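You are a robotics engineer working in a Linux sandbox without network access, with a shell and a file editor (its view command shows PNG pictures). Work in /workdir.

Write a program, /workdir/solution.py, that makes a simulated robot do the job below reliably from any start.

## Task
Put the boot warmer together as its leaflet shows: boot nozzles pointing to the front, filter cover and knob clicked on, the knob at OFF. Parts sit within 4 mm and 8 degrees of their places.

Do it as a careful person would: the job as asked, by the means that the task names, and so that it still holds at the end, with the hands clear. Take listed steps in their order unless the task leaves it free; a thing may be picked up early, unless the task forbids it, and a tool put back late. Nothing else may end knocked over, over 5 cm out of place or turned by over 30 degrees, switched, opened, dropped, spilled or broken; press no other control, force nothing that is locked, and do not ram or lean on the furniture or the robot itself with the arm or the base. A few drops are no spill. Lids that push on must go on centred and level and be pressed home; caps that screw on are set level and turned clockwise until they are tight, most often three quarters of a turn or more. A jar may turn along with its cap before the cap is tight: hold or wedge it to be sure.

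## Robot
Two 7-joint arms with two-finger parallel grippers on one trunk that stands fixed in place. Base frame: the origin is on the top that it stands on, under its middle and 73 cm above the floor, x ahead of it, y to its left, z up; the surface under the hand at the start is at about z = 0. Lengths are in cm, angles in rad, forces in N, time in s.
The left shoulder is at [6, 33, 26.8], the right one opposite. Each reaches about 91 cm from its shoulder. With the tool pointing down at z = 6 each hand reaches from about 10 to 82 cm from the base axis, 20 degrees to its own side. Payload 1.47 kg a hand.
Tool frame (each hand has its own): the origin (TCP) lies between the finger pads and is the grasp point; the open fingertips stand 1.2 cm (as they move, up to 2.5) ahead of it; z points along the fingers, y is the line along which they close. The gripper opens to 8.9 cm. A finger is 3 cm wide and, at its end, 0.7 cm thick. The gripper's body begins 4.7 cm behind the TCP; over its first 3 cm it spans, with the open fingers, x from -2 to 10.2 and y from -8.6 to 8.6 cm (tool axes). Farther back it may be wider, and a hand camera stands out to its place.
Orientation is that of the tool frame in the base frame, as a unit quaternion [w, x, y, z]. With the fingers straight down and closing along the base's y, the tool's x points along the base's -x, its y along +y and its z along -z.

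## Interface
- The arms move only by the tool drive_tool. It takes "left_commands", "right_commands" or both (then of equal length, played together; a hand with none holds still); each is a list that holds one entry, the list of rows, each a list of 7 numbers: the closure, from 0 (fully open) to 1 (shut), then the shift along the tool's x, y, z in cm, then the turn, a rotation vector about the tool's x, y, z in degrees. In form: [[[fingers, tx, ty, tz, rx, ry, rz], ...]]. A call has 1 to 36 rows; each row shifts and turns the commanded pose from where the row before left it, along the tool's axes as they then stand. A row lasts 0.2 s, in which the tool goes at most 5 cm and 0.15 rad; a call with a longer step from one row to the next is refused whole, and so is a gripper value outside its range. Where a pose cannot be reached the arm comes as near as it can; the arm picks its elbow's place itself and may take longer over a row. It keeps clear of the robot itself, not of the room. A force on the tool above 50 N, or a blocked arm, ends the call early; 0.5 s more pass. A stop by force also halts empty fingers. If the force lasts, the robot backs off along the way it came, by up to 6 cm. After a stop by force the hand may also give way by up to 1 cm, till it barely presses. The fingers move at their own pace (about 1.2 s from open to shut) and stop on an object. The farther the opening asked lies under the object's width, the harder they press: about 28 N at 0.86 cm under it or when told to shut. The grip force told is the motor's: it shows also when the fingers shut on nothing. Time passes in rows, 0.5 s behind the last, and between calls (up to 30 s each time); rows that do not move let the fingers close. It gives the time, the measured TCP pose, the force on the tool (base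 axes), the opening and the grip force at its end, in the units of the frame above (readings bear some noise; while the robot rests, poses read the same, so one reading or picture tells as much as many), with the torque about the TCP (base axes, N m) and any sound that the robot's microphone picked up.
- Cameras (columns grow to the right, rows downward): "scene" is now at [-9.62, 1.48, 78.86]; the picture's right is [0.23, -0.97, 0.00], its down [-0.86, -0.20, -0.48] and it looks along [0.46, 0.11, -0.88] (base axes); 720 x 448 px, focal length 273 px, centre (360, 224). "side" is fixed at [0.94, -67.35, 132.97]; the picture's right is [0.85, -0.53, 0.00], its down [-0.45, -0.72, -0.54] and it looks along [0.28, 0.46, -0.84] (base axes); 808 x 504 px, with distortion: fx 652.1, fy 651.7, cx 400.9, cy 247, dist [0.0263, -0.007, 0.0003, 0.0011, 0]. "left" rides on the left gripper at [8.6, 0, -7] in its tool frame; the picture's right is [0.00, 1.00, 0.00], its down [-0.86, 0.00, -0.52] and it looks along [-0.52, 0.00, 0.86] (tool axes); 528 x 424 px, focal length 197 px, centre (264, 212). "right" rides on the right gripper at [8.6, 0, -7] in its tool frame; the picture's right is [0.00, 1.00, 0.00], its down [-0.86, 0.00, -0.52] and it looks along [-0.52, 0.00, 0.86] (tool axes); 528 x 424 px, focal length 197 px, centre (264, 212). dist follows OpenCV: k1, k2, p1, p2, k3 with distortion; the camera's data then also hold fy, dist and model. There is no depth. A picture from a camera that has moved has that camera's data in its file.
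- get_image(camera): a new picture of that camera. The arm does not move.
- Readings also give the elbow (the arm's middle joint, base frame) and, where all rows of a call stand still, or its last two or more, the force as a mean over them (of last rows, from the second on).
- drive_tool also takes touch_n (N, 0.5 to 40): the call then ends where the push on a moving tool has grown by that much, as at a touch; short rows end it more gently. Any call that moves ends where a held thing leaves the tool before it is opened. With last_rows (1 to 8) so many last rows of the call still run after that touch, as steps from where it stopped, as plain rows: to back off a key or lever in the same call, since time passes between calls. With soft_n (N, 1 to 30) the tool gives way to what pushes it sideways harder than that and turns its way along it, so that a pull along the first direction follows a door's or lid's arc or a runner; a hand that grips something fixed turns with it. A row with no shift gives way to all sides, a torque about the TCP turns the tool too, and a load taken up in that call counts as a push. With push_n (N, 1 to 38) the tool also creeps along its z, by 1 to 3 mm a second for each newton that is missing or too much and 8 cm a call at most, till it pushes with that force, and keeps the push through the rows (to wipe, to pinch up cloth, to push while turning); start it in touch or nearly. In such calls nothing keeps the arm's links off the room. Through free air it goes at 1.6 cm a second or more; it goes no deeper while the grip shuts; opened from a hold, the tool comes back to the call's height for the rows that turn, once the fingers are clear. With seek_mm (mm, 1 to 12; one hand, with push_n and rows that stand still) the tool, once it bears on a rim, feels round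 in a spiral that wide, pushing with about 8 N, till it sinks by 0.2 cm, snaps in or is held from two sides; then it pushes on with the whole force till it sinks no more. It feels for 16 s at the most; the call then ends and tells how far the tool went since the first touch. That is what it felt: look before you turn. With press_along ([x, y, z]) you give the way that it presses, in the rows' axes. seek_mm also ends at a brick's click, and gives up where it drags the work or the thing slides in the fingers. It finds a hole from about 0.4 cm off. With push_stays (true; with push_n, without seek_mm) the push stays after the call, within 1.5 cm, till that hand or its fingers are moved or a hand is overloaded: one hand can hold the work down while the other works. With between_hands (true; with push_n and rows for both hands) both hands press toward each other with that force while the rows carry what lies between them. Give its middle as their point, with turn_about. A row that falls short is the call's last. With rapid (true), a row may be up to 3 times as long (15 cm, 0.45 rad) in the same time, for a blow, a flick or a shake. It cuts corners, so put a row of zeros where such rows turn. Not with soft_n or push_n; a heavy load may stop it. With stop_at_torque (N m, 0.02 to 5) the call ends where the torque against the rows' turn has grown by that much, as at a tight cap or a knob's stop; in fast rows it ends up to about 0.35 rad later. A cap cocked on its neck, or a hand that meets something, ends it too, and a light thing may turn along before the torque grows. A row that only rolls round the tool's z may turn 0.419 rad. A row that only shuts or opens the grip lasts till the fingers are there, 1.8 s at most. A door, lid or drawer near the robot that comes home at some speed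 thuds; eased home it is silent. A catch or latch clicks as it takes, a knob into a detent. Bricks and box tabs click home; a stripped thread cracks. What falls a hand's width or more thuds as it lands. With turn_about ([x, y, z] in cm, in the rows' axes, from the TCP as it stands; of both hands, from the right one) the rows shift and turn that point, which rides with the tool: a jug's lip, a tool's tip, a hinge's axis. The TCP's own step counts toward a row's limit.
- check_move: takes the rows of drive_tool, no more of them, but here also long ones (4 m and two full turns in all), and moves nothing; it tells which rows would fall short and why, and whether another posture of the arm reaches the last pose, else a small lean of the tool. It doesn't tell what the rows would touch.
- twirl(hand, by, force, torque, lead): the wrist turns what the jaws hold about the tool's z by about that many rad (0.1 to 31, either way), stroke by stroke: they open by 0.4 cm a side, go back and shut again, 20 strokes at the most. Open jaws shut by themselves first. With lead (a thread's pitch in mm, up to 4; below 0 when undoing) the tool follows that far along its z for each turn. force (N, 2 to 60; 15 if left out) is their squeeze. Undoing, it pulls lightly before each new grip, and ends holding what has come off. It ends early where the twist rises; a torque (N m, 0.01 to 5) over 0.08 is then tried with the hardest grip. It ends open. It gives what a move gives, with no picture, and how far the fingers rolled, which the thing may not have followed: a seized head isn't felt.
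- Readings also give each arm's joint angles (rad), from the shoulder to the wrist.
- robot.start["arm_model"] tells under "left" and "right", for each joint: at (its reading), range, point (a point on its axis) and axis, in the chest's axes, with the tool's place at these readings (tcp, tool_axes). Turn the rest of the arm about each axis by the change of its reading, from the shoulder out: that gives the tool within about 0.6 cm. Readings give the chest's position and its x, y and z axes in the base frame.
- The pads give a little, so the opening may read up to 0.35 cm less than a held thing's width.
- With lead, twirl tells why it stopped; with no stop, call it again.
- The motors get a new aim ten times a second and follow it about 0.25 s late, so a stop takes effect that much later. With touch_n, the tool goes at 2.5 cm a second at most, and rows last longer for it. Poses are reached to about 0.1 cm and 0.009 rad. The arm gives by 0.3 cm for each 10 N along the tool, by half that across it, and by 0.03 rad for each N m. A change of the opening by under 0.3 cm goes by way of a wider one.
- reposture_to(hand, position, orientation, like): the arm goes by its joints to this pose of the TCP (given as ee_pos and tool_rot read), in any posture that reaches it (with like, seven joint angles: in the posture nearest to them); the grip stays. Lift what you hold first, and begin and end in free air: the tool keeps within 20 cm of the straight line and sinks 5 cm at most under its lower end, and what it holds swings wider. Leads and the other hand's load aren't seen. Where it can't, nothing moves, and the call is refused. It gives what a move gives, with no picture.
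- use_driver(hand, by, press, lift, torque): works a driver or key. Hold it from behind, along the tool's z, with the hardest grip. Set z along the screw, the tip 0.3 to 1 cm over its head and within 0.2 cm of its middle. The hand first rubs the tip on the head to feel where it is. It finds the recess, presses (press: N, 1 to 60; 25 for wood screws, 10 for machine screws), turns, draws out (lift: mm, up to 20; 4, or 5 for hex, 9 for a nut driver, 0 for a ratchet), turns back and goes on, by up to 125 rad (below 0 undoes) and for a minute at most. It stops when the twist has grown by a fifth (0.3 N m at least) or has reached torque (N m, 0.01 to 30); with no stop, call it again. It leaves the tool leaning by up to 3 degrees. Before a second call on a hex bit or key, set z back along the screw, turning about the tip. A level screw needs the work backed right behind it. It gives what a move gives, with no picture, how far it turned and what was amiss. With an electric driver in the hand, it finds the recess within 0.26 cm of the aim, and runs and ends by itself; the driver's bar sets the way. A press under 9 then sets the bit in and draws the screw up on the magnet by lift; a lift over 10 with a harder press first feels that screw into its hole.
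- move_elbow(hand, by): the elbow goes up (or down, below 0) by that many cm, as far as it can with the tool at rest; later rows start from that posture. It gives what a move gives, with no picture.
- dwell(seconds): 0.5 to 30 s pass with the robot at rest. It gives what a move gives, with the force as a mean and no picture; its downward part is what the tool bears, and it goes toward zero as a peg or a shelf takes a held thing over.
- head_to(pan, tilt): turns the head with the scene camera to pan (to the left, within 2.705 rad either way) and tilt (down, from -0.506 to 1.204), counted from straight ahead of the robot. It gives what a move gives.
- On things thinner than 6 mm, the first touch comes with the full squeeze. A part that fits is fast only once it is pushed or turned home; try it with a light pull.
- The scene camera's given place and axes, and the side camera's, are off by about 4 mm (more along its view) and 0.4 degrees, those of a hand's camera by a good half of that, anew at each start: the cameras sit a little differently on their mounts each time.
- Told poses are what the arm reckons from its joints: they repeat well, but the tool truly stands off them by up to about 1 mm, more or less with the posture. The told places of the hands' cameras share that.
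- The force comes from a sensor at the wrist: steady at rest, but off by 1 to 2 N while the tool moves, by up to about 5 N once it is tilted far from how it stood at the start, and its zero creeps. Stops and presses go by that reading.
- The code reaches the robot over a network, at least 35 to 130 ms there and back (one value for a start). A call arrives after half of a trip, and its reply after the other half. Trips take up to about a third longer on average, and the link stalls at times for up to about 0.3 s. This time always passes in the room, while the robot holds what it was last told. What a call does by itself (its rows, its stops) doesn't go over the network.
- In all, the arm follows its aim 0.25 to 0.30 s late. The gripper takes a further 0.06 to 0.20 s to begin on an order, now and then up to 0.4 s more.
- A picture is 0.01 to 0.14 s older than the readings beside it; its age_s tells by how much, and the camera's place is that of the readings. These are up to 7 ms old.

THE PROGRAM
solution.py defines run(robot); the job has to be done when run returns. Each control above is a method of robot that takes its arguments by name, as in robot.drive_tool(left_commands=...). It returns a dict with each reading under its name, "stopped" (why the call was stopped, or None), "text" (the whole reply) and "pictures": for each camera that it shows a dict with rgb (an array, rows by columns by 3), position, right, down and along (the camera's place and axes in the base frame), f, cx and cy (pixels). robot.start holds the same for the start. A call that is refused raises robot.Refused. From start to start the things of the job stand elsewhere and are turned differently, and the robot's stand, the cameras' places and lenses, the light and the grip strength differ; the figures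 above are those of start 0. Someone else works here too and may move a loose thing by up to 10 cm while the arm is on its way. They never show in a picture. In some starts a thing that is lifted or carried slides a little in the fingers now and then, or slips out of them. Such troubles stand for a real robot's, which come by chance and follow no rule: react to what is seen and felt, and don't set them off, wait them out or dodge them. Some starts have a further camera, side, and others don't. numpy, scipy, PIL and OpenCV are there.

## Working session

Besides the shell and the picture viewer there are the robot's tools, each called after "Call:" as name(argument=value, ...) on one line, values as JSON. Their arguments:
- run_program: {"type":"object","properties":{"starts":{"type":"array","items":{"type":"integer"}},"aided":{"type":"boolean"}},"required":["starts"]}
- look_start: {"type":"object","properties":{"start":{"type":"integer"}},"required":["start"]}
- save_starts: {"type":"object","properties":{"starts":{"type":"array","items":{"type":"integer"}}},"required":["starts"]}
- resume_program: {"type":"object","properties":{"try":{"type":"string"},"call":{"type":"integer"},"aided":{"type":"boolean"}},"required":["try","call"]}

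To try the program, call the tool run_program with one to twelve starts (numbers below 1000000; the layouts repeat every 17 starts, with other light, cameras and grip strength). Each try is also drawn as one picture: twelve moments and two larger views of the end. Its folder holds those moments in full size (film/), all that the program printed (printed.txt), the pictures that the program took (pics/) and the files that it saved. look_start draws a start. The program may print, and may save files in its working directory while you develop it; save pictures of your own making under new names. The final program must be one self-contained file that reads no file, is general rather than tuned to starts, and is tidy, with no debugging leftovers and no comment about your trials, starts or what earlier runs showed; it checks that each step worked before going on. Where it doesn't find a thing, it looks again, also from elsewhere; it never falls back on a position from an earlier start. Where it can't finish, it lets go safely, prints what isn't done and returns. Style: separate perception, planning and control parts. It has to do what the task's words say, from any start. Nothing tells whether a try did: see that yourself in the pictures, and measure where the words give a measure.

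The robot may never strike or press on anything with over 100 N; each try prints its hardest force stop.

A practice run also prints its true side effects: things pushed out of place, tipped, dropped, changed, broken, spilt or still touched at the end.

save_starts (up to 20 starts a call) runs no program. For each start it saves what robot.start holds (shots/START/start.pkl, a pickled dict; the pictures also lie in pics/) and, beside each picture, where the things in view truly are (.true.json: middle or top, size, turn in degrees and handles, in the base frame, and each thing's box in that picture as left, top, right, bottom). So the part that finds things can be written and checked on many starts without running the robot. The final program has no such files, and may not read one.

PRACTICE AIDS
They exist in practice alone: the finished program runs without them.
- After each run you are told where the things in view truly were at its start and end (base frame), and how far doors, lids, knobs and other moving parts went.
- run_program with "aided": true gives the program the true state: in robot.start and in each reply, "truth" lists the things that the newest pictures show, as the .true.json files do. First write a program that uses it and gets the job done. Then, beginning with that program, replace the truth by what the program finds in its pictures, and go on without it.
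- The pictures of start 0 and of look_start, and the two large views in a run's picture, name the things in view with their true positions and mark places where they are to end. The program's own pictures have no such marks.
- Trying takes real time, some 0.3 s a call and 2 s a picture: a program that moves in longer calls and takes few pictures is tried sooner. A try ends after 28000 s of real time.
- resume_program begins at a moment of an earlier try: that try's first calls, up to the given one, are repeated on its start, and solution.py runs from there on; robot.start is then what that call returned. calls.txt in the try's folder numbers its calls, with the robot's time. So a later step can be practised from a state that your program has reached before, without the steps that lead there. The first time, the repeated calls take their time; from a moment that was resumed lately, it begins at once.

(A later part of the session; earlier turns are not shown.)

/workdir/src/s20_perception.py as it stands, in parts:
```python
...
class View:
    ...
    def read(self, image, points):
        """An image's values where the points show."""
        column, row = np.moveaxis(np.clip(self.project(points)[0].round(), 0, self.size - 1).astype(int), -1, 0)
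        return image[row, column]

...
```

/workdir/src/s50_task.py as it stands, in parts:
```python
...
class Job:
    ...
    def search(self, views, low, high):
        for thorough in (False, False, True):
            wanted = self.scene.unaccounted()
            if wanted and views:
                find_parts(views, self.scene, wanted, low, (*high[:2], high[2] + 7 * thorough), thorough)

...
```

```bash
cd /workdir; cat src/s40_control.py; cat dev/debug.py dev/load.py dev/t_plan.py
```

```text
# ======================================================================================
# Control: rows for the robot, and what it reads back
# ======================================================================================

class Setback(Exception):
    """A step that didn't go as planned, and where that was."""

    def __init__(self, text, where=None):
        super().__init__(text)
        self.where = where


class NoWay(Setback):
    """A move that wasn't begun."""


class Stuck(Exception):
    """The job can't go on."""


def rows_along(path, closure, stride):
    """Rows that follow a path of tool poses, setting off and ending gently."""
    steps = np.array([separation(A, B) for A, B in zip(path, path[1:])])
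    effort = np.r_[0, np.cumsum(np.maximum(steps[:, 0] / stride, steps[:, 1] / 7.5) + 1e-9)]
    count = int(np.ceil(effort[-1]))
    shares = np.ones(count) if count < 2 else np.r_[0.5, np.ones(count - 1), 0.5]
    places = np.interp(np.cumsum(shares) / shares.sum() * effort[-1], effort, np.arange(len(path)))
    rows, here = [], path[0]
    for place in places:
        k = min(int(place), len(path) - 2)
        there = between(path[k], path[k + 1], place - k)
        step = inverse(here) @ there
        rows.append([closure, *step[:3, 3].tolist(), *np.degrees(rotation_vector(step[:3, :3])).tolist()])
        here = there
    return rows


class Hand:
    """One arm of the robot, with its gripper and its camera."""

    def __init__(self, robot, name):
        self.robot, self.name = robot, name
        start = robot.start
        self.arm = Arm(start["arm_model"][name], pose(np.array(start["chest axes"]).T, start["chest position"]))
        self.catches = 0  # snaps heard less pops heard
        self._read(start)
        self.closure = float(np.clip(1 - self.gap / OPEN_GAP, 0, 1))

    def _read(self, reply):
        w, x, y, z = reply[f"{self.name}_tool_rot"]
        self.pose = pose(Rotation.from_quat([x, y, z, w]).as_matrix(), reply[f"{self.name}_ee_pos"])
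        self.joints = np.array(reply[f"{self.name}_joint angles"], float)
        self.gap = reply[f"{self.name}_finger_gap"]
        self.force = np.array(reply[f"{self.name}_wrist_force"], float)
        heard = str(reply.get("heard", ""))
        self.catches += heard.count("snap") - heard.count("pop")
        return reply["stopped"]

    def _drive(self, rows, **options):
        """Plays the rows. Gives the reason why they were stopped, or None."""
        for first in range(0, len(rows), 36):
            commands = {f"{self.name}_commands": [rows[first:first + 36]]}
            stopped = self._read(self.robot.drive_tool(**commands, **options))
            if stopped:
                return stopped
        return None

    def _still(self, count=1):
        return [[self.closure, 0, 0, 0, 0, 0, 0]] * count

    def slide(self, *targets, stride=3.0, **options):
        """Goes in straight lines through the targets."""
        corners = [self.pose, *targets]
        rows = [row for A, B in zip(corners, corners[1:]) for row in rows_along([A, B], self.closure, stride)]
        return self._drive(rows, **options)

    def travel(self, stretches, target):
        """Follows a route and ends at the target, in the route's last posture."""
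        rows, here = [], self.pose
        for k, postures in enumerate(stretches):
            path = [here, *self.arm.tools(postures[1:])]
            path[-1] = here = target if k == len(stretches) - 1 else path[-1]
            rows += rows_along(path, self.closure, 4.0)
        stopped = self._drive(rows)
        if not stopped and stretches and self._posture_error(stretches[-1][-1]) > 6:
            stopped = self._reposture(target, stretches[-1][-1])
        if not stopped and self._is_off(target, 0.3):
            stopped = self.slide(target)
        if stopped or self._is_off(target, 0.6):
            raise Setback(f"the {self.name} hand didn't get through: {stopped or 'out of reach'}")

    def _is_off(self, target, tolerance):
        distance, angle = separation(self.pose, target)
        return distance > tolerance or angle > 3 * tolerance

    def _posture_error(self, q):
        actual, planned = self.arm.balls([self.joints, q])
        return np.linalg.norm(actual - planned, axis=1).max()

    def _reposture(self, target, q):
        x, y, z, w = Rotation.from_matrix(target[:3, :3]).as_quat().tolist()
        try:
            return self._read(self.robot.reposture_to(hand=self.name, position=target[:3, 3].tolist(),
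                                                      orientation=[w, x, y, z], like=q.tolist()))
        except self.robot.Refused:
            return None

    def open_to(self, gap):
        self.closure = float(np.clip(1 - gap / OPEN_GAP, 0, 1))
        self._drive(self._still())

    def grip(self):
        self.closure = 1.0
        self._drive(self._still())
        self._drive(self._still())

    def holds(self, width):
        return self.closure == 1.0 and -0.5 < self.gap - width < 0.4

    def lower(self, target, force):
        """Goes slowly toward a target till it meets that force. The stop leaves the hand all but unloaded."""
        return self.slide(target, stride=0.25, touch_n=force)

    def seek(self):
        """Feels around on a rim for the way in."""
        self._drive(self._still(6), push_n=10, press_along=self._downward(), seek_mm=4)

    def drag(self, target):
        return self.slide(target, stride=0.6, push_n=5, press_along=self._downward())

    def _downward(self):
        return (-self.pose[2, :3]).tolist()

    def _weigh(self):
        self._drive(self._still(3))
        return self.force[2]

    def resists_pull(self):
        """Whether what the hand holds stays put under a light pull."""
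        at_rest = self._weigh()
        for _ in range(5):
            self.slide(shift(z=0.07) @ self.pose)
            if at_rest - self._weigh() > 3:
                return True
        return False

    def picture(self):
        return self.robot.get_image(camera=self.name)["pictures"][self.name]


# ---- development logging (not part of the final file) ----
import pickle as _pk, time as _tm, traceback as _tb
np.set_printoptions(precision=2, suppress=True, linewidth=200)
_LOG = open('log.txt', 'w'); _S = dict(n=0, truth=[], job=None, calls=0)
def _log(*a):
    print(*a, file=_LOG, flush=True)
def _slant(T): return round(float(np.degrees(np.arccos(np.clip(-T[2, 2], -1, 1)))))
def _terr(kind, T):
    c = apply(T, kind.shape.middle); tr = [t for t in _S['truth'] if t['name'] == kind.name]
    if not tr: return ''
    t = min(tr, key=lambda t: np.linalg.norm(t['centre'] - c))
    return f"err {c - t['centre']} yaw {heading(T[:3, 0]):.0f}/{t['yaw'] + 90:.0f} tilt {np.degrees(np.arccos(np.clip(T[2, 2], -1, 1))):.1f}/{t['tilt']}"
class _Robot:
    def __init__(self, robot): self._r = robot; self.start = robot.start; self.Refused = robot.Refused
    def __getattr__(self, name):
        f = getattr(self._r, name)
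        def call(**k):
            r = f(**k); _S['calls'] += 1
            if name == 'get_image': _S['truth'] = r.get('truth', [])
            else:
                side = 'left' if 'left_commands' in k or k.get('hand') == 'left' else 'right'
                opts = ' '.join(f'{a}={b}' for a, b in k.items() if a in ('touch_n', 'push_n', 'seek_mm'))
                extra = ' '.join(str(b) for a, b in r.items() if 'went' in a or 'heard' in a)
                stop = r['stopped'] or ''
                stop = 'TOUCH' if 'changed by as much' in stop else 'SANK' if 'it sank' in stop else stop[:150]
                if name == 'reposture_to': _log(f"    repos {side[0]} err {_S['perr']:.1f} from {_S['pq']} to {np.array(r[side + '_joint angles'])}")
                if opts or stop or extra:
                    _log(f"    #{_S['calls']} t{r['time']:.0f} {side[0]} {opts} {np.array(r[side + '_ee_pos'])} F {np.array(r[side + '_wrist_force'])} gap {r[side + '_finger_gap']} {extra} {stop}")
                known = ('time', 'left', 'right', 'chest', 'head', 'stopped', 'truth', 'heard', 'the left tool went', 'the right tool went')
                odd = [l for l in r['text'].split('\n') if l.strip() and not l.startswith(known)]
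                if odd: _log('      text:', odd[:4])
            return r
        return call
def _wrap(owner, name, after=None, before=None):
    f = getattr(owner, name) if owner else globals()[name]
    def g(*a, **k):
        if before: before(*a, **k)
        t = _tm.time()
        r = f(*a, **k)
        if after: after(r, _tm.time() - t, *a, **k)
        return r
    if owner: setattr(owner, name, g)
    else: globals()[name] = g
def _state(scene):
    return scene and dict(base=scene.base, board=scene.board, leaflet=scene.leaflet, table=(scene.table.poses, scene.table.halves), clutter=(scene.clutter.poses, scene.clutter.halves),
                loose=[(t.kind.name, t.pose) for t in scene.loose], fitted=[(p.name, t) for p, t in scene.fitted.items()])
def _saveview(v, dt, job):
    v.n = _S['n']; _S['n'] += 1
    _pk.dump(dict(png=cv2.imencode('.png', v.rgb[:, :, ::-1])[1], told=v.told, focal=v.focal, centre=v.centre, tool=v.tool, robot=(v.robot.poses, v.robot.halves), side=job.busy, cam=(v.camera.correction, v.camera.table),
                  truth=_S['truth'], scene=_state(job.scene), joints=job.hand.joints, gap=job.hand.gap, held=job.held and (job.held.thing.kind.name, job.held.grasp)), open(f'v{v.n:03d}.pkl', 'wb'))
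_wrap(Job, 'view', _saveview)
def _vs(views): return 'v' + ','.join(str(getattr(v, 'n', '?')) for v in views[:4])
def _plan(t, dt, P, scene, place, busy):
    _log(f"PLAN {place.name} #{_S['calls']} {dt:.0f}s:", t and f"{'' if t.place else 'DRAG ' if t.drags else 'DETOUR '}{t.side} {t.thing.kind.name} {t.thing.middle.round(1)} cost {t.cost:.1f} w {t.width} slant {_slant(t.pick)}/{_slant(t.goal @ t.grasp)} pt {apply(t.grasp, (0, 0, fingertip(t.width) - 0.6)).round(1)} goal {t.goal[:3, 3].round(1)} back {t.backs_out}")
_wrap(Planner, 'next_transfer', _plan)
_wrap(None, 'polish', lambda r, dt, kind, T, views, *a: _log(f"  polish {kind.name} {_vs(views)} at {apply(r.pose, kind.shape.middle).round(1)} q {r.quality:.2f} n {r.points:.0f} moved {np.round(separation(r.pose, T, kind.shape.middle), 2)}", _terr(kind, r.pose) if len(views) < 5 else ''))
_wrap(None, 'fit_held', lambda r, dt, kind, T, v: _log(f"  held {kind.name} {_vs([v])} q {r.quality:.2f} n {r.points:.0f} in tool {v.tool[:3, :3].T @ twist_between(T, r.pose, kind.shape.middle)[:3]} {np.degrees(v.tool[:3, :3].T @ twist_between(T, r.pose)[3:]).round(1)}", _terr(kind, r.pose)))
_wrap(None, 'fit_standing', lambda r, dt, kind, T, views, b: _log(f"  standing {kind.name} {_vs(views)} q {r.quality:.2f} n {r.points:.0f} moved {twist_between(T, r.pose, kind.shape.middle)[:3]} {np.degrees(twist_between(T, r.pose)[3:]).round(1)}", _terr(kind, r.pose)))
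_wrap(None, 'follow_base', lambda r, dt, views, scene, *a: _log(f"  base {_vs(views)} q {r.quality:.2f} n {r.points:.0f} at {r.pose[:3, 3]} {heading(r.pose[:3, 0]):.2f}", [t['centre'] for t in _S['truth'] if t['name'] == 'boot warmer base']))
_wrap(None, 'find_parts', lambda r, dt, views, scene, wanted, low, high, thorough=False: _log(f"  find_parts {_vs(views)} {dt:.0f}s thorough {thorough} wanted {len(wanted)} left {[k.name for k in r]}"))
_wrap(None, 'missing_from', lambda r, dt, views, scene, things: r and _log(f"  missing {_vs(views)} {[(t.kind.name, t.middle.round(1)) for t in r]}"))
_wrap(Job, 'misfit', lambda r, dt, job, place, views: _log(f"  misfit {place.name} {r and round(r, 2)}"))
_wrap(Job, 'insert', lambda r, dt, job, t: _log(f"  inserted {r}"), lambda job, t: _log(f"  insert: home {(t.goal @ t.grasp)[:3, 3]}"))
_wrap(Hand, 'resists_pull', lambda r, dt, h: _log(f"  pull {r}"))
_wrap(Hand, 'grip', lambda r, dt, h: _log(f"  grip gap {h.gap} F {h.force}"))
_wrap(Job, 'recover', None, lambda job, s: _log(f"RECOVER #{_S['calls']} {s} {s.where}"))
_wrap(Job, 'inspect', None, lambda job, p: _log(f"INSPECT {p}"))
_wrap(Hand, '_posture_error', lambda r, dt, h, q: _S.update(perr=r, pq=h.joints))
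_wrap(Job, 'look_over', None, lambda job: _log('LOOK OVER'))
_run = run
def run(robot):
    t = _tm.time()
    try: _run(_Robot(robot))
    except Exception: print(_tb.format_exc())
    print(f"[{_S['n']} views, {_tm.time() - t:.0f}s, cpu {_tm.process_time():.0f}s]")
import pickle,sys,json,glob,time,os
_SRC=sorted(glob.glob('/workdir/src/s*.py'))
for _f in _SRC: exec(compile(open(_f).read(),_f,'exec'))
np.set_printoptions(precision=2,suppress=True,linewidth=200)
def start(s): return pickle.load(open(f'/workdir/shots/{s}/start.pkl','rb'))
def survey(s): return pickle.load(open(f'/workdir/data/survey{s}.pkl','rb'))
KINDS={k.name:k for k,_ in STOCK}
def upright_truth(truth):
    out=[]
    for t in truth:
        k=KINDS.get(t['name'])
        if k and t['tilt']==0:
            T=turn(Z,t['yaw']+90); T[:3,3]=np.array(t['centre'])-T[:3,:3]@k.shape.middle; out.append((k,T))
    return out
def base_y(truth): return [t['centre'][1] for t in truth if t['name']=='boot warmer base'][0]
def views_of(d):
    chest=pose(None,(0.01,0.01,26.8)); arms={h:Arm(d['arm_model'][h],chest) for h in HANDS}; cams={h:Camera() for h in HANDS}; out=[]
    for sh in d['shots']:
        B=Boxes()
        for h,(T,q,g) in sh['state'].items():
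            B=B+(arms[h].boxes(q)[5:]+hand_boxes(g).grown(0.1)[:12].at(T) if h==sh['hand'] else arms[h].boxes(q)+hand_boxes(g).at(T))
        v=View(sh['pic'],cams[sh['hand']],sh['state'][sh['hand']][0],B); v.tag=sh['tag']; v.hand=sh['hand']; out.append(v)
    return out,cams
def draw(view,items,box=None,sc=3,gain=1.,pad=8):
    im=cv2.resize(np.clip(view.rgb[:,:,::-1]*gain,0,255).astype(np.uint8),None,fx=sc,fy=sc,interpolation=cv2.INTER_CUBIC); pts=[]
    for shape,T,occ in items:
        P,uv,n,ty=outline(shape,T,view,occ)
        for u,k in zip(uv,ty):
            cv2.circle(im,tuple(int(round(v*4)) for v in (u+0.5)*sc-0.5),4,[(0,255,0),(255,0,255),(0,255,255)][k],-1,cv2.LINE_AA,2); pts.append(u)
    if box is None and pts:
        pts=np.array(pts); box=[*np.maximum(pts.min(0)-pad,0),*(pts.max(0)+pad)]
    if box is not None:
        x0,y0,x1,y1=[int(v*sc) for v in box]; im=im[y0:y1,x0:x1]
    return im
def wire(im,v,B,sc,col=(0,255,0)):
    for c in B.corners():
        uv,z=v.project(c)
        if z.min()<1: continue
        for i in range(8):
            for b in(1,2,4):
                if not i&b: cv2.line(im,tuple(int(x) for x in (uv[i]+.5)*sc),tuple(int(x) for x in (uv[i|b]+.5)*sc),col,1,cv2.LINE_AA)
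def montage(ims,out='/tmp/m.png',W=1800):
    rows=[];cur=[];w=0
    for i in ims:
        i=i[:,:W]
        if w+i.shape[1]>W: rows.append(cur);cur=[];w=0
        cur.append(i); w+=i.shape[1]
    rows.append(cur); R=[]
    for r in rows:
        H=max(i.shape[0] for i in r); x=np.hstack([cv2.copyMakeBorder(i,0,H-i.shape[0],0,0,0) for i in r]); R.append(cv2.copyMakeBorder(x,0,2,0,W-x.shape[1],0))
    cv2.imwrite(out,np.vstack(R))
def calibrated(s):
    d=survey(s); V,cams=views_of(d); c=pickle.load(open('/workdir/data/calib.pkl','rb'))[s]
    for h in HANDS: cams[h].correction,cams[h].table=c['cams'][h]
    return d,V,cams,c['base'],c['board']
def scene_of(s):
    d,V,cams,base,board=calibrated(s); l,tp,th,cp,ch=pickle.load(open('/workdir/data/scenes.pkl','rb'))[s]
    return d,V,Scene(base,board,l,Boxes(tp,th),Boxes(cp,ch))
def full_scene(s):
    P,base,board,leaflet,t,c=pickle.load(open(f'/workdir/data/parts{s}.pkl','rb'))
    return Scene(base,board,leaflet,Boxes(*t),Boxes(*c),[Thing(KINDS[n],T) for n,T in P])
def arms_of(s):
    st=start(s); return {h:Arm(st['arm_model'][h],pose(np.array(st['chest axes']).T,st['chest position'])) for h in HANDS}
NAMED={p.name:p for p in PLACES}
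def runview(run,n):
    d=pickle.load(open(f'/workdir/runs/{run}/v{n:03d}.pkl','rb'))
    R=d['told'][:3,:3]
    pic=dict(right=R[:,0],down=R[:,1],along=R[:,2],position=d['told'][:3,3],rgb=cv2.imdecode(d['png'],1)[:,:,::-1].copy(),f=d['focal'],cx=d['centre'][0]+.5,cy=d['centre'][1]+.5)
    v=View(pic,Camera(*d['cam']),d['tool'],Boxes(*d['robot'])); v.d=d; v.n=n
    return v
def runscene(v):
    s=v.d['scene']
    return Scene(s['base'],s['board'],s['leaflet'],Boxes(*s['table']),Boxes(*s['clutter']),[Thing(KINDS[n],T) for n,T in s['loose']],{NAMED[n]:T for n,T in s['fitted']})
def survey_views(run,count=20):
    V=[runview(run,n) for n in range(count)]; cams={}
    for v in V[::-1]: v.camera=cams.setdefault(v.d['side'],Camera(pose(),v.camera.table))
    return V,cams
exec(open('/workdir/dev/load.py').read())
def slant(T): return np.degrees(np.arccos(np.clip(-T[2,2],-1,1)))
def desc(t):
    p=t.thing.pose@t.grasp; g=t.goal@t.grasp
    return f"{t.side[0]} {t.thing.kind.name} {t.thing.middle.round(0)} cost {t.cost:.1f} w {t.width} slant {slant(p):.0f}/{slant(g):.0f} pt {apply(t.grasp,(0,0,fingertip(t.width)-0.6)).round(1)}"
for s in map(int,sys.argv[1:]):
    scene=full_scene(s); P=Planner(arms_of(s)); t0=time.time(); busy=None; out=[]
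    for th in scene.loose:
        if th.kind in(TROUGH,FILTER) and 0.3>abs(th.pose[2,2]) or th.kind is FILTER:
            long=th.pose[:3,1]; th.pose=settled(th.kind,pose(np.array([np.cross(long,Z),long,Z]).T,th.middle-th.kind.shape.middle),scene)
            if th.kind is TROUGH: th.pose[2,3]=1.2
    for step in [PLACES]:
        for place in step:
            for attempt in range(4):
                t1=time.time(); t=P.next_transfer(scene,place,busy)
                if t is None:
                    th=[th for th in scene.loose if th.kind is place.kind][0]
                    out.append(f'  {place.name}: STUCK {th.middle.round(0)} {th.pose[2,:3].round(2)}')
                    pickle.dump(([(x.kind.name,x.pose) for x in scene.loose],[(p.name,x) for p,x in scene.fitted.items()]),open(f'/tmp/stuck{s}.pkl','wb'))
                    scene.loose.remove(th); scene.fitted[place]=place.pose; break
                busy=t.side
                if t.place:
                    if t.cost>3 or time.time()-t1>8: out.append(f"  {place.name}: {desc(t)} {time.time()-t1:.0f}s")
                    scene.loose.remove(t.thing); scene.fitted[place]=inverse(scene.base)@t.goal; break
                out.append(f"  {place.name}: {'DRAG' if t.drags else 'DETOUR'} {desc(t)} -> {t.goal[:3,3].round(0)} axis {t.goal[:3,2].round(1)} {time.time()-t1:.0f}s"); t.thing.pose=t.goal
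    print('==',s,round(time.time()-t0)); print('\n'.join(out),flush=True)
```

```bash
cd /workdir; cat src/s50_task.py
```

```text
# ======================================================================================
# The job
# ======================================================================================

# Until the room has been seen, the hands keep above this.
UNSEEN = COLUMNS + MAST + Boxes.spanning((5, 100, -120, 120, -5, 13), (58, 100, -120, 120, 0, 28))
TRIES = 12  # looks, transfers and setbacks allowed for one place


class Job:
    """Looks, plans and acts, one part after the other. One hand is busy at a time while the other is parked."""

    def __init__(self, robot):
        self.hands = {side: Hand(robot, side) for side in HANDS}
        self.cameras = {side: Camera() for side in HANDS}
        self.planner = Planner({side: hand.arm for side, hand in self.hands.items()})
        self.busy, self.scene = "right", None
        self.held = None  # the transfer whose part is in the hand
        self.way_back = None  # where the hand came from, while its fingers are at a part

    @property
    def hand(self):
        return self.hands[self.busy]

    @property
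    def idle(self):
        return HANDS[self.busy == "left"]

    @property
    def open_places(self):
        return [place for place in PLACES if not self.scene or place not in self.scene.fitted]

    # ---- Moving ----

    def _idle_boxes(self):
        hand = self.hands[self.idle]
        return hand.arm.boxes(hand.joints) + hand_boxes(hand.gap).at(hand.pose)

    def go(self, target, near=None):
        """Takes the busy hand to a pose, in a posture near the given one or else in the easiest."""
        arm, scene = self.hand.arm, self.scene
        q, reached = arm.solve(target[None]) if near is None else arm.follow(target[None], near)
        room = scene.ground + scene.wall + scene.solids() if scene else UNSEEN
        mover = Mover(arm, room + self._idle_boxes(), self.hand.gap, self.held and self.held.load)
        usable = np.isfinite(reached[0]) if near is None else reached[0]
        stretches = mover.route_by_way_of(self.hand.joints, self.planner.parked[self.busy], q[0]) if usable else None
        if stretches is None:
            raise NoWay(f"the {self.busy} hand finds no way")
        self.hand.travel(stretches, target)

    def park(self):
        if separation(self.hand.pose, PARKING[self.busy])[0] > 2:
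            self.go(PARKING[self.busy])

    def switch_to(self, side):
        if side != self.busy:
            self.park()
            self.busy = side

    # ---- Looking ----

    def view(self):
        hand = self.hand
        own = hand.arm.boxes(hand.joints)[5:] + hand_boxes(hand.gap)[:12].grown(0.1).at(hand.pose)
        return View(hand.picture(), self.cameras[self.busy], hand.pose, own + self._idle_boxes())

    def views_from(self, side, poses):
        """Pictures from those of the poses that the hand gets to."""
        self.switch_to(side)
        views = []
        for T in poses:
            with contextlib.suppress(NoWay):
                self.go(T)
                views.append(self.view())
        return views

    def views_around(self, point, count=3):
        sides = [self.busy] if self.held else [self.busy, self.idle]
        tour = self.planner.viewpoints(self.scene, point, sides, self.held and self.held.load, count)
        return self.views_from(*tour) or [self.view()]

    def near_views(self, side, offset=0.0):
        sign = 1 if side == "left" else -1
        targets = [np.array([25, sign * (y + offset), 0]) for y in (54, 32, 10)]
        return self.views_from(side, [viewpoint(target, 44, 0, 76, 18) for target in targets])

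    def far_views(self, side, base, offset=0.0):
        sign = 1 if side == "left" else -1
        targets = [np.array([52, base[1, 3] + sign * (y + offset), 0]) for y in (10, 30, 50)]
        return self.views_from(side, [viewpoint(target, 43, 0, 77, 19) for target in targets])

    def base_views(self, side, base):
        sign = 1 if side == "left" else -1
        top = apply(base, BASE_TOP * Z)
        return self.views_from(side, [viewpoint(top, 27, sign * azimuth, 70) for azimuth in (-130, -50, 20, 90)])

    def survey(self):
        """Finds the base, sets the cameras by it, and maps the table."""
        for offset in (0, 8, -8):
            views = []
            for side in HANDS:
                views += self.near_views(side, offset)
                learn_table_colour(self.cameras[side], views)
            base = find_base(views)
            if base.quality > SURE:
                break
        else:
            raise Stuck("the base isn't found")
        close, far = [], []
        for side in HANDS[::-1]:
            close += self.base_views(side, base.pose)
            far += self.far_views(side, base.pose)
        views += close + far
        base = calibrate(close, base.pose).pose
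        board = find_board(views, base).pose
        self.scene = Scene(base, board, find_leaflet(far, board)[0], find_table(views, board))
        self.scene.clutter = find_clutter(views, self.scene)
        self.search(views, *self.whole_table())
        self.scene.clutter = Boxes()
        self.scene.clutter = find_clutter(views, self.scene)

    def whole_table(self):
        x, y, _ = self.scene.base[:3, 3]
        return (x - 32, y - 70, 0.3), (x + 40, y + 66, 13)

    def search(self, views, low, high):
        for thorough in (False, False, True):
            wanted = self.scene.unaccounted()
            if wanted and views:
                find_parts(views, self.scene, wanted, low, (*high[:2], high[2] + 7 * thorough), thorough)

    def search_table(self, offset):
        views = [view for side in (self.busy, self.idle)
                 for view in self.near_views(side, offset) + self.far_views(side, self.scene.base, offset)]
        self.recheck(views, missing_from(views, self.scene, self.scene.loose))
        self.search(views, *self.whole_table())

    def recheck(self, views, things):
        """Measures loose things anew, and forgets those that are gone."""
        for thing in things:
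            found = polish(thing.kind, thing.pose, views, self.scene, thing)
            thing.pose, thing.inspected = found.pose, True
            if found.quality < SURE:
                self.scene.loose.remove(thing)

    def inspect(self, point):
        """Looks at a spot from several sides and brings the scene up to date there."""
        views = self.views_around(point)
        self.track_base(views)
        near = [thing for thing in self.scene.loose if np.linalg.norm((thing.middle - point)[:2]) < 16]
        self.recheck(views, [thing for thing in near if in_sight(thing, views, self.scene.solids(thing))])
        self.search(views, (*point[:2] - 22, 0.3), (*point[:2] + 22, 13))

    def track_base(self, views, load=Boxes()):
        """Follows the base if the views show enough of it. Tells whether it is where it was."""
        found = follow_base(views, self.scene, load)
        if found.points > 150 and found.quality > SURE:
            self.scene.base = found.pose
        return found.points <= 150 or found.quality > SURE

    def refind_base(self):
        views = self.views_around(apply(self.scene.base, (BASE_TOP + 4) * Z))
        found = find_base(views)
        if found.quality < SURE:
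            raise Setback("the base isn't where it was")
        self.scene.base = found.pose
        self.track_base(views)

    def confirm(self, thing, views):
        """Brings a thing's pose up to date, unless it has been moved."""
        found = polish(thing.kind, thing.pose, views, self.scene, thing)
        distance, angle = separation(found.pose, thing.pose, thing.kind.shape.middle)
        if found.quality < SURE or distance > 0.8 or angle > (25 if thing.kind is KNOB else 10):
            raise Setback(f"the {thing.kind.name} isn't as it was", thing.middle)
        thing.pose = found.pose

    def misfit(self, place, views):
        """How far a fitted part is from its place, as a share of what is allowed, or None if it is hidden."""
        scene = self.scene
        found = fit_standing(place.kind, scene.base @ scene.fitted[place], views, scene.assembly(place).grown(-0.05))
        if found.points < 25:
            return None
        if found.quality < 0.8 * SURE:
            return np.inf
        seen = inverse(scene.base) @ found.pose
        errors = [separation(place.pose @ S, seen, place.kind.shape.middle) for S in place.turns]
        return min(max(distance / 0.4, angle / 8) for distance, angle in errors)

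    def verify(self, place, misfit):
        """Takes a closer look at a part that may not be in its place."""
        if misfit is None or misfit > 0.55:
            middle = apply(self.scene.base @ place.pose, place.kind.shape.middle)
            views = self.views_around(middle)
            self.track_base(views)
            if (self.misfit(place, views) or 0) > (0.65 if place.kind is KNOB else 0.9):
                self.scene.unfit(place)
                raise Setback(f"the {place.name} isn't in its place", middle)

    def look_over(self):
        """Checks all parts that show on the finished warmer."""
        views = self.views_around(apply(self.scene.base, 14 * Z), 4)
        self.track_base(views)
        for place in PLACES:
            self.verify(place, self.misfit(place, views) or 0)

    # ---- Handling ----

    def reach_for(self, transfer):
        """Brings the fingertips just short of a part, checking on the way that things lie as they did."""
        self.switch_to(transfer.side)
        hand, thing, scene = self.hand, transfer.thing, self.scene
        hand.open_to(0 if transfer.drags else opening_for(transfer.width))
        self.go(transfer.pick @ shift(z=-STAND_OFF), transfer.at_pick)
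        first = self.view()
        self.confirm(thing, [first])
        neighbours = [t for t in scene.loose if t is not thing and np.linalg.norm(t.middle - thing.middle) < 20]
        moved = missing_from([first], scene, neighbours)
        if moved:
            raise Setback(f"the {moved[0].kind.name} isn't as it was", moved[0].middle)
        self.way_back = hand.pose
        if hand.slide(transfer.pick @ shift(z=-transfer.clear_of_part)):
            raise Setback(f"something is in the way of the {thing.kind.name}", thing.middle)
        last = self.view()
        if fit_loose(thing.kind, thing.pose, [last], scene, thing).quality < 0.8 * SURE:
            raise Setback(f"the {thing.kind.name} isn't as it was", thing.middle)
        self.confirm(thing, [first, last])

    def pick(self, transfer):
        self.reach_for(transfer)
        hand, thing = self.hand, transfer.thing
        hand.slide(transfer.pick @ shift(z=-transfer.clear_of_part), transfer.pick, stride=0.4, touch_n=6)
        if separation(hand.pose, transfer.pick)[0] > 0.4:
            raise Setback(f"the fingers met something by the {thing.kind.name}", thing.middle)
        hand.grip()
        if not hand.holds(transfer.width):
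            raise Setback(f"the grip on the {thing.kind.name} failed", thing.middle)
        self.scene.loose.remove(thing)
        self.held, self.way_back = transfer, None
        if hand.slide(shift(z=LIFT) @ transfer.pick, stride=1.5) or transfer.backs_out and hand.slide(transfer.lifted):
            raise Setback(f"the {thing.kind.name} didn't come up", thing.middle)

    def drag(self, transfer):
        self.reach_for(transfer)
        hand, thing = self.hand, transfer.thing
        offset = transfer.goal[:3, 3] - thing.pose[:3, 3]
        hand.slide(shift(z=1.0) @ transfer.pick, stride=1.0)
        if not hand.lower(shift(z=-1.2) @ transfer.pick, 2):
            raise Setback(f"the fingers missed the {thing.kind.name}", thing.middle)
        hand.drag(shift(*offset[:2]) @ hand.pose)
        hand.slide(hand.pose @ shift(z=-STAND_OFF), stride=2.0)
        thing.pose, self.way_back = transfer.goal, None
        self.inspect(thing.middle)

    def goal_seen(self, transfer, view, load):
        """Where the part has to go, by what the view shows of the base or the tube that takes it."""
        scene, place = self.scene, transfer.place
        if not self.track_base([view], load):
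            self.refind_base()
        goal = scene.base @ place.pose
        if place.below:
            tube = place.below.kind
            found = fit_standing(tube, scene.base @ scene.fitted[place.below], [view], scene.assembly(place.below) + load)
            if found.quality > 0.8 * SURE:
                mouth = apply(found.pose, tube.shape.vertices[:, 2].max() * Z)
                goal = shift(*mouth[:2], goal[2, 3]) @ turn(Z, heading(tube.nearest_twin(found.pose, goal)[:3, 0]))
        return max((goal @ S for S in place.turns), key=lambda T: np.sum(T[:3, :3] * transfer.goal[:3, :3]))

    def aim(self, transfer):
        """Brings the part over its goal, and corrects for how it really lies in the fingers."""
        kind = transfer.thing.kind
        for _ in range(4):
            self.go(transfer.hover, transfer.at_goal)
            view = self.view()
            if not self.hand.holds(transfer.width):
                raise Setback(f"the {kind.name} slipped out")
            found = fit_held(kind, view.tool @ inverse(transfer.grasp), view)
            if found.quality > 0.8 * SURE:
                transfer.grasp = inverse(found.pose) @ view.tool
            if transfer.place:
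                transfer.goal = self.goal_seen(transfer, view, transfer.load.at(view.tool))
            distance, angle = separation(view.tool, transfer.hover)
            if distance < 0.4 and angle < 3:
                return

    def insert(self, transfer):
        """Lowers the part into its place and pushes it home. Tells whether it got there; if not, it is lifted again."""
        hand, place, home = self.hand, transfer.place, transfer.goal @ transfer.grasp
        catches = hand.catches

        def height():
            if not hand.holds(transfer.width):
                raise Setback(f"the {place.name} slipped out")
            return hand.pose[2, 3] - home[2, 3]

        hand.slide(shift(z=place.slide + 0.7) @ home, stride=0.5, touch_n=5)
        hand.lower(shift(z=-0.6) @ home, 5)
        if height() < place.slide - 0.5:
            hand.lower(shift(z=-0.9) @ home, 10)
        if height() > 0.4:
            hand.seek()
            if height() < place.slide - 0.5:
                hand.lower(shift(z=-0.9) @ home, 10)
        if place.clicks and hand.catches == catches and height() < 0.6:
            hand.lower(shift(z=-1.2) @ home, 18)
            if hand.catches == catches and hand.resists_pull():
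                hand.catches += 1
                hand.lower(shift(z=-0.9) @ home, 10)
        if hand.catches > catches if place.clicks else height() < 0.4:
            return True
        hand.slide(shift(z=HOVER + place.slide - height()) @ hand.pose, stride=1.5)
        return False

    def release(self):
        """Opens the fingers and draws them back."""
        hand = self.hand
        hand.open_to(opening_for(self.held.width))
        self.held = None
        hand.slide(hand.pose @ shift(z=-STAND_OFF), stride=2.0)

    def set_down(self, transfer):
        self.aim(transfer)
        rest = transfer.goal @ transfer.grasp
        self.hand.slide(shift(z=0.8) @ rest, stride=0.5, touch_n=4)
        self.hand.lower(shift(z=-0.8) @ rest, 3)
        self.release()
        thing = Thing(transfer.thing.kind, transfer.goal)
        self.scene.loose.append(thing)
        self.confirm(thing, [self.view()])

    def fit(self, transfer):
        place, scene = transfer.place, self.scene
        for _ in range(2):
            self.aim(transfer)
            if self.insert(transfer):
                break
        else:
            raise Setback(f"the {place.name} doesn't go in", transfer.goal[:3, 3])
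        self.release()
        scene.fitted[place] = inverse(scene.base) @ transfer.goal
        views = [self.view()]
        self.track_base(views)
        self.verify(place, self.misfit(place, views))

    def check_catches(self):
        """A catch that has been heard to pop has to be clicked in again."""
        clicked = [place for place in self.scene.fitted if place.clicks]
        if sum(hand.catches for hand in self.hands.values()) < len(clicked):
            for place in clicked:
                self.scene.unfit(place)
            raise Setback("a catch has come undone", apply(self.scene.base, BASE_TOP * Z))

    def empty_hand(self):
        """Sets down what the hand holds, and gets the fingers clear."""
        hand, held = self.hand, self.held
        if held and hand.holds(held.width):
            self.held = self.planner.put_aside(self.scene, held, hand.joints) or held
            if self.held is held:
                raise Stuck(f"there is no room to set the {held.thing.kind.name} down")
            self.set_down(self.held)
        elif held or self.way_back is not None:
            if held or hand.closure == 1.0 and hand.gap > 0.3:
                hand.open_to(opening_for(hand.gap))
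            clear = shift(z=LIFT) @ hand.pose if held else self.way_back
            self.held = self.way_back = None
            hand.slide(clear, stride=2.0)

    # ---- The steps ----

    def recover(self, setback):
        """Empties the hand and looks at where the trouble was."""
        where = self.hand.pose[:3, 3] * [1, 1, 0] if setback.where is None else setback.where
        self.empty_hand()
        if self.scene:
            self.inspect(where)
            if self.scene.unaccounted():
                self.search_table(0)

    def advance(self, place, attempt):
        """Does the next thing toward filling a place."""
        things = [thing for thing in self.scene.loose if thing.kind is place.kind]
        if not things:
            self.search_table(6 * (attempt % 3 - 1))
            return
        transfer = self.planner.next_transfer(self.scene, place, self.busy)
        if transfer:
            things = [transfer.thing] if transfer.thing.pose[2, 2] < 0.998 else []
        doubtful = next((thing for thing in things if not thing.inspected), None)
        if doubtful:
            doubtful.inspected = True
            self.inspect(doubtful.middle)
        elif not transfer:
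            raise Stuck(f"there is no way to take the {place.kind.name}")
        elif transfer.drags:
            self.drag(transfer)
        else:
            self.pick(transfer)
            if transfer.place:
                self.fit(transfer)
            else:
                self.set_down(transfer)
        self.check_catches()

    def assemble(self):
        tries, setback = Counter(), None
        while True:
            due = self.open_places[0].name if self.open_places else "last look"
            tries[due] += 1
            if tries[due] > TRIES:
                raise Stuck(f"the {due} fails again and again")
            try:
                if setback:
                    self.recover(setback)
                    setback = None
                if not self.scene:
                    self.survey()
                if not self.open_places:
                    return self.look_over()
                self.advance(self.open_places[0], tries[due])
            except Setback as trouble:
                print(f"Setback: {trouble}.")
                setback = trouble

    def withdraw(self):
        """Lets go of anything that is still held, on whatever lies under it at worst, and parks the hand."""
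        with contextlib.suppress(Setback, Stuck):
            self.empty_hand()
        if self.held:
            self.hand.slide(shift(z=-self.hand.pose[2, 3]) @ self.hand.pose, stride=0.5, touch_n=4)
            self.release()
        with contextlib.suppress(Setback):
            self.park()


def run(robot):
    job = Job(robot)
    try:
        job.assemble()
        print("The boot warmer is put together.")
    except Stuck as trouble:
        undone = ", ".join(place.name for place in job.open_places) or "the last look"
        print(f"Stopped because {trouble}. Not done: {undone}.")
    job.withdraw()
```

```bash
cd /workdir; ls runs/014_start0 runs/014_start0/film; cat dev/probe2.py; cat runs/014_start0/calls.txt; cat runs/014_start0/printed.txt; cat dev/probe1.py; cat dev/mont.py
```

```text
runs/014_start0:
calls.txt
film
film.png
pics
printed.txt
solution.py

runs/014_start0/film:
00_0s.png
01_0s.png
02_0s.png
03_7s.png
04_7s.png
05_7s.png
06_7s.png
07_7s.png
08_7s.png
09_7s.png
10_7s.png
11_7s.png

def run(robot):
    np.set_printoptions(precision=3,suppress=True,linewidth=200)
    job=Job(robot); L=job.hands['left']
    b=job.planner.parked['left']; c=L.arm.solve((shift(50,10,25)@turn(Y,-30)@DOWN)[None])[0][0]
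    print(L.joints)
    for q in (b,c):
        T=L.arm.tools(q)[0]; x,y,z,w=Rotation.from_matrix(T[:3,:3]).as_quat().tolist()
        r=robot.reposture_to(hand='left',position=T[:3,3].tolist(),orientation=[w,x,y,z],like=q.tolist()); L._read(r)
        print(r['time'],L.joints)
1 3.8 s reposture_to
2 7.0 s reposture_to
[ 1.398 -0.627 -0.756  1.979 -0.415  1.642 -2.426]
3.8 [-1.236 -0.62  -0.03   2.096 -0.016  1.667 -0.038]
7.0 [ 0.51  -0.192  0.04   2.351 -0.487  0.574 -2.238]

def run(robot):
    import pickle,time
    np.set_printoptions(precision=2,suppress=True,linewidth=200)
    job=Job(robot); L,R=job.hands['left'],job.hands['right']
    job.busy='right'; job.park(); job.busy='left'
    job.go(shift(28,5,42)@DOWN)
    def row(A,B,c):
        s=inverse(A)@B; return [c,*s[:3,3].tolist(),*np.degrees(rotation_vector(s[:3,:3])).tolist()]
    rng=np.random.default_rng(0); out=[]
    own=COLUMNS+MAST+L.arm.housing+R.arm.boxes(R.joints)
    hb=hand_boxes(5.6); t0=time.time()
    while len(out)<420 and time.time()-t0<420:
        T=shift(rng.uniform(2,30),rng.uniform(-48,52),rng.uniform(2,22))@turn(Z,rng.uniform(0,360))@turn(Y,rng.choice([0,0,15,30,45,60]))@DOWN@turn(Z,rng.uniform(0,360))
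        c=hb.clearance(T[None],own,9)[0]
        if not 0<c<7: continue
        back=T@shift(z=-8); up=shift(z=max(0,42-back[2,3]))@back
        q,s=L.arm.solve(T[None])
        if not np.isfinite(s[0]) or hb.clearance(np.array([back]),own,9)[0]<0.5: continue
        path=[L.pose,up,back,T]
        rows=[row(A,B,0.37) for A,B in zip(path,path[1:])]
        try: r=robot.check_move(left_commands=[rows])
        except robot.Refused as e: r=dict(text='REFUSED '+str(e))
        out.append(dict(T=T,q=q[0],c=c,path=path,reply={k:v for k,v in r.items() if k not in('truth','pictures')}))
        if len(out)<4: print(round(c,1),{k:v for k,v in r.items() if k not in('truth','pictures')})
    pickle.dump(dict(out=out,R=R.joints,L=L.joints),open('probe.pkl','wb')); print(len(out),time.time()-t0)
    # null space drift in drive_tool
    log=[]
    a=L.joints.copy(); b=job.planner.parked['left']
    for q0,q1 in ((a,b),(b,L.arm.solve((shift(40,-15,35)@DOWN)[None])[0][0])):
        L._reposture(L.arm.tools(q0)[0],q0)
        qs=np.linspace(q0,q1,25); tools=L.arm.tools(qs); log.append(L.joints)
        for k in range(2,25,2):
            L._drive(rows_along([L.pose,*tools[k-1:k+1]],L.closure,4.0)); log.append(L.joints)
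    pickle.dump(log,open('drift.pkl','wb'))
    c=L.arm.solve((shift(40,-15,35)@DOWN)[None])[0][0]
    L._reposture(L.arm.tools(c)[0],c)
    for n in (1,2,4):
        for q0,q1 in ((c,b),(b,c)):
            ts=[]
            for q in np.linspace(q0,q1,n+1)[1:]:
                T=L.arm.tools(q)[0]; x,y,z,w=Rotation.from_matrix(T[:3,:3]).as_quat().tolist()
                try:
                    r=robot.reposture_to(hand='left',position=T[:3,3].tolist(),orientation=[w,x,y,z],like=q.tolist()); L._read(r)
                    ts.append((round(r['time'],1),np.round(separation(L.pose,T),2).tolist(),round(float(np.abs(L.joints-q).max()),2)))
                except robot.Refused as e: ts.append(str(e))
            print(n,np.round(q1-q0,2),ts)
    print(r['text'][:300])
import pickle,numpy as np,cv2,sys
# usage: mont.py out scale cols files...
out,sc,cols=sys.argv[1],float(sys.argv[2]),int(sys.argv[3])
ims=[]
for f in sys.argv[4:]:
    crop=None
    if ':' in f: f,c=f.split(':'); crop=[int(v) for v in c.split(',')]
    im=pickle.load(open(f,'rb'))['pic']['rgb'][:,:,::-1] if f.endswith('pkl') else cv2.imread(f)
    if crop: im=im[crop[1]:crop[3],crop[0]:crop[2]]
    im=cv2.resize(im,None,fx=sc,fy=sc,interpolation=cv2.INTER_CUBIC)
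    cv2.putText(im,f.split('/')[-1],(4,14),0,0.45,(0,255,255),1)
    ims.append(im)
H=max(i.shape[0] for i in ims); W=max(i.shape[1] for i in ims)
ims=[cv2.copyMakeBorder(i,0,H-i.shape[0],0,W-i.shape[1],0) for i in ims]
while len(ims)%cols: ims.append(np.zeros_like(ims[0]))
cv2.imwrite(out,np.vstack([np.hstack(ims[j:j+cols]) for j in range(0,len(ims),cols)]))
```

```bash
cd /workdir; cat > dev/ins_stats.py <<'EOF'
import re,sys,glob
for f in sorted(sum((glob.glob(f'runs/{p}*/log.txt') for p in sys.argv[1:]),[])):
    L=open(f).read().split('\n'); plan=''; n=0; out=[]
    for i,l in enumerate(L):
        if l.startswith('PLAN'): plan=l
        if 'insert: home' in l:
            home=[float(x) for x in re.findall(r'-?\d+\.?\d*',l)]; n+=1; steps=[]; j=i+1
            while j<len(L) and not L[j].startswith(('  inserted','RECOVER')):
                m=re.search(r'#(\d+) t\d+ \w (.*?) \[(.*?)\] F \[(.*?)\] gap \S+ (.*)',L[j])
                if m:
                    p=[float(x) for x in m[3].split()]; steps.append(f"{m[2].replace('touch_n=','t').replace('push_n=10 seek_mm=4','SEEK')}:{p[2]-home[2]:.2f}"+(f"({p[0]-home[0]:.2f},{p[1]-home[1]:.2f})" if 'seek' in m[2] else '')+(' snap' if 'snap' in m[5] else ''))
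                j+=1
            s=' '.join(steps)
            if 'SEEK' in s or 'True' not in L[j] or 't18' in s:
                held=[x for x in L[max(0,i-6):i] if 'held' in x]
                out.append(f"   {plan[5:].split('#')[0]} {re.search(r'slant \S+',plan)[0]} | {s} | {L[j].strip()[:30]} | {held[-1][held[-1].find(' q '):] if held else ''}")
    print(f,n); print('\n'.join(out))
EOF
python dev/ins_stats.py 012
```

```text
runs/012_start17/log.txt 10
   filter cover  slant 15/15 | t5:2.27 t5:0.45 t10:0.45 SEEK:0.06(-0.08,0.03) snap t10:0.06 | inserted True |  q 0.84 n 233 in tool [ 0.09 -0.11 -0.14] [ 0.   0.4 -0. ] err [0.   0.02 0.07] yaw 1/1 tilt 0.3/0
   left lower boot tube  slant 0/0 | t5:2.86 t5:1.99 SEEK:0.06(0.08,0.15) t10:0.06 | inserted True |  q 0.52 n 205 in tool [ 0.05 -0.05  0.09] [0.9 0.5 0. ] err [-0.03  0.01 -0.05] yaw 0/0 tilt 1.0/0
   left upper boot tube  slant 0/0 | t5:2.95 t5:0.74 t10:0.73 SEEK:0.67(0.00,0.16) t10:0.69 | inserted False |  q 0.58 n 204 in tool [ 0.14  0.02 -0.28] [-0.5 -1.   0.2] err [-0.04  0.08  0.17] yaw 90/0 tilt 1.2/1
   right upper boot tube  slant 45/45 | t5:2.89 t5:1.92 SEEK:1.87(0.01,-0.03) | inserted False |  q 0.70 n 141 in tool [-0.09  0.01 -0.01] [-0.  -0.8  0.2] err [-0.05  0.67 -0.16] yaw 90/90 tilt 0.7/8
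   right upper boot tube  slant 45/45 | t5:2.87 t5:1.94 SEEK:1.85(0.03,-0.04) | inserted False |  q 0.71 n 142 in tool [ 0.01 -0.02 -0.02] [-0.1 -0.4 -0.3] err [-0.08  0.66 -0.14] yaw 90/90 tilt 0.4/9
runs/012_start18/log.txt 14
   air filter  slant 0/0 | t5:4.58 t5:3.26 t10:3.25 SEEK:-0.06(0.00,-0.03) t10:-0.04 | inserted True |  q 0.77 n 71 in tool [-0.1  -0.09  0.07] [-1.2 -1.3  0.7] err [-0.16 -0.05 -0.01] yaw -1/0 tilt 2.0/2
   knob  slant 0/0 | t5:1.74 t5:1.21 SEEK:0.09(0.12,0.07) snap t10:0.09 | inserted True |  q 0.51 n 75 in tool [ 0.08 -0.03 -0.05] [-0.3  0.7 -1.5] err [0.04 0.1  0.14] yaw 2/-2 tilt 0.8/5
   drip trough  slant 15/15 | t5:1.69 t5:0.92 SEEK:0.03(-0.05,-0.06) t10:0.06 | inserted True |  q 0.78 n 590 in tool [-0.01  0.02  0.  ] [-0.6 -0.1 -0.1] err [-0.02 -0.    0.04] yaw 180/0 tilt 0.5/1
runs/012_start19/log.txt 8
   filter cover  slant 0/0 | t5:2.29 t5:0.47 t10:0.43 SEEK:0.09(0.00,0.03) snap t10:0.09 | inserted True |  q 0.83 n 225 in tool [ 0.07 -0.14 -0.09] [-0.   0.1 -0.1] err [-0.12 -0.28  0.18] yaw -180/0 tilt 0.5/1
   knob  slant 15/15 | t5:1.78 t5:1.02 SEEK:-0.07(-0.10,-0.49) snap t10:-0.08 | inserted True |  q 0.56 n 58 in tool [-0.02 -0.14 -0.15] [-0.8  0.8  0. ] err [-0.35  0.08  0.07] yaw 0/-1 tilt 1.0/0
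   drip trough  slant 0/0 | t5:1.74 t5:0.82 SEEK:-0.21(0.33,0.04) t10:-0.22 | inserted True |  q 0.58 n 495 in tool [ 0.12  0.1  -0.02] [-1.2  0.1 -0.7] err [-0.1   0.54 -0.02] yaw 1/-1 tilt 1.4/0
   left lower boot tube  slant 0/0 | t5:2.91 t5:1.97 SEEK:1.94(0.04,0.01) | inserted False |  q 0.55 n 183 in tool [0.05 0.01 0.01] [-0.   0.2 -0.2] err [-0.77 -0.21 -0.18] yaw 0/90 tilt 0.5/1
   left lower boot tube  slant 0/0 | t5:2.85 t5:1.99 SEEK:1.96(0.07,-0.06) | inserted False |  q 0.51 n 208 in tool [-0.03 -0.05  0.06] [ 0.7  0.3 -0.5] err [-0.69 -0.14 -0.11] yaw 1/92 tilt 1.3/0
   left lower boot tube  slant 0/0 | t5:2.89 t5:1.99 SEEK:1.95(0.03,-0.12) | inserted False |  q 0.51 n 214 in tool [-0.01  0.07  0.02] [-0.7  0.8 -1.2] err [-0.77 -0.26 -0.2 ] yaw 1/91 tilt 1.3/1
runs/012_start20/log.txt 14
   drip trough  slant 14/0 | t5:1.74 t5:0.87 SEEK:-0.03(-0.09,-0.09) t10:-0.03 | inserted True |  q 0.74 n 594 in tool [-0.05 -0.01 -0.04] [2.4 0.3 0.2] err [-0.06 -0.15 -0.04] yaw 180/0 tilt 2.4/5
   right glove tube  slant 45/45 | t5:2.84 t5:2.03 SEEK:-0.27(0.10,-0.05) t10:-0.21 | inserted True |  q 0.60 n 111 in tool [ 0.04 -0.01  0.3 ] [ 0.8  2.3 -0.2] err [ 0.29 -0.07 -0.14] yaw -180/180 tilt 2.3/0
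runs/012_start21/log.txt 3

runs/012_start23/log.txt 7

runs/012_start24/log.txt 4
   air filter  slant 15/15 | t5:4.46 t5:0.39 t10:0.41 SEEK:0.36(-0.72,0.06) t10:0.34 | inserted True |  q 0.82 n 401 in tool [ 0.01 -0.07  0.  ] [0.3 0.3 0. ] err [ 0.06 -0.1   0.14] yaw -0/0 tilt 0.7/1
runs/012_start25/log.txt 3
   knob  slant 15/15 | t5:1.86 t5:0.81 SEEK:-0.08(-0.05,0.08) snap t10:-0.08 | inserted True |  q 0.51 n 69 in tool [-0.01 -0.02  0.04] [-0.5 -0.9 -1.5] err [-0.01  0.06 -0.12] yaw 2/1 tilt 1.0/0
runs/012_start26/log.txt 7

runs/012_start28/log.txt 6

runs/012_start29/log.txt 14
   filter cover  slant 0/0 | t5:2.20 t5:0.45 t10:0.45 SEEK:0.05(0.04,0.01) snap t10:0.05 | inserted True |  q 0.92 n 289 in tool [ 0.01  0.03 -0.04] [-0.4 -0.4 -0.1] err [ 0.08 -0.07  0.02] yaw 0/0 tilt 1.0/1
   drip trough  slant 25/30 | t5:1.75 t5:1.03 SEEK:0.04(-0.03,-0.02) t10:0.05 | inserted True |  q 0.52 n 619 in tool [-0.01  0.02 -0.14] [ 0.1  0.1 -0.3] err [ 0.03 -0.15  0.01] yaw -180/181 tilt 0.1/1
   left glove tube  slant 15/15 | t5:2.88 t5:2.04 SEEK:-0.04(0.12,-0.03) t10:-0.04 | inserted True |  q 0.62 n 137 in tool [0.15 0.03 0.03] [ 1.3  0.5 -0.5] err [ 0.03 -0.16 -0.09] yaw 90/90 tilt 1.5/1
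   right glove paddle  slant 45/45 | t5:2.89 t5:2.21 SEEK:0.03(-0.07,0.14) t10:0.04 | inserted True |  q 0.78 n 108 in tool [ 0.09 -0.   -0.07] [ 0.1 -1.3 -0.3] err [ 0.03 -0.03  0.  ] yaw -179/180 tilt 1.5/1
runs/012_start32/log.txt 11
   air filter  slant 0/0 | t5:4.53 t5:3.34 t10:3.34 SEEK:0.04(0.02,0.01) t10:0.03 | inserted True |  q 0.79 n 61 in tool [-0.11 -0.11 -0.01] [ 0.6 -0.6 -0.1] err [-0.12 -0.06  0.03] yaw 1/0 tilt 1.3/1
   drip trough  slant 15/15 | t5:1.64 t5:0.92 SEEK:0.47(-0.45,-0.22) t10:0.51 | inserted False |  q 0.74 n 573 in tool [ 0.    0.03 -0.09] [-1.1  0.4 -0.5] err [-0.01  0.    0.1 ] yaw 1/1 tilt 1.4/0
   drip trough  slant 15/15 | t5:1.74 t5:0.94 SEEK:0.01(-0.09,0.00) t10:0.02 | inserted True |  q 0.74 n 579 in tool [ 0.02 -0.03 -0.  ] [-0.8  1.8  0.1] err [-0.01  0.04 -0.02] yaw -0/0 tilt 1.8/1
```

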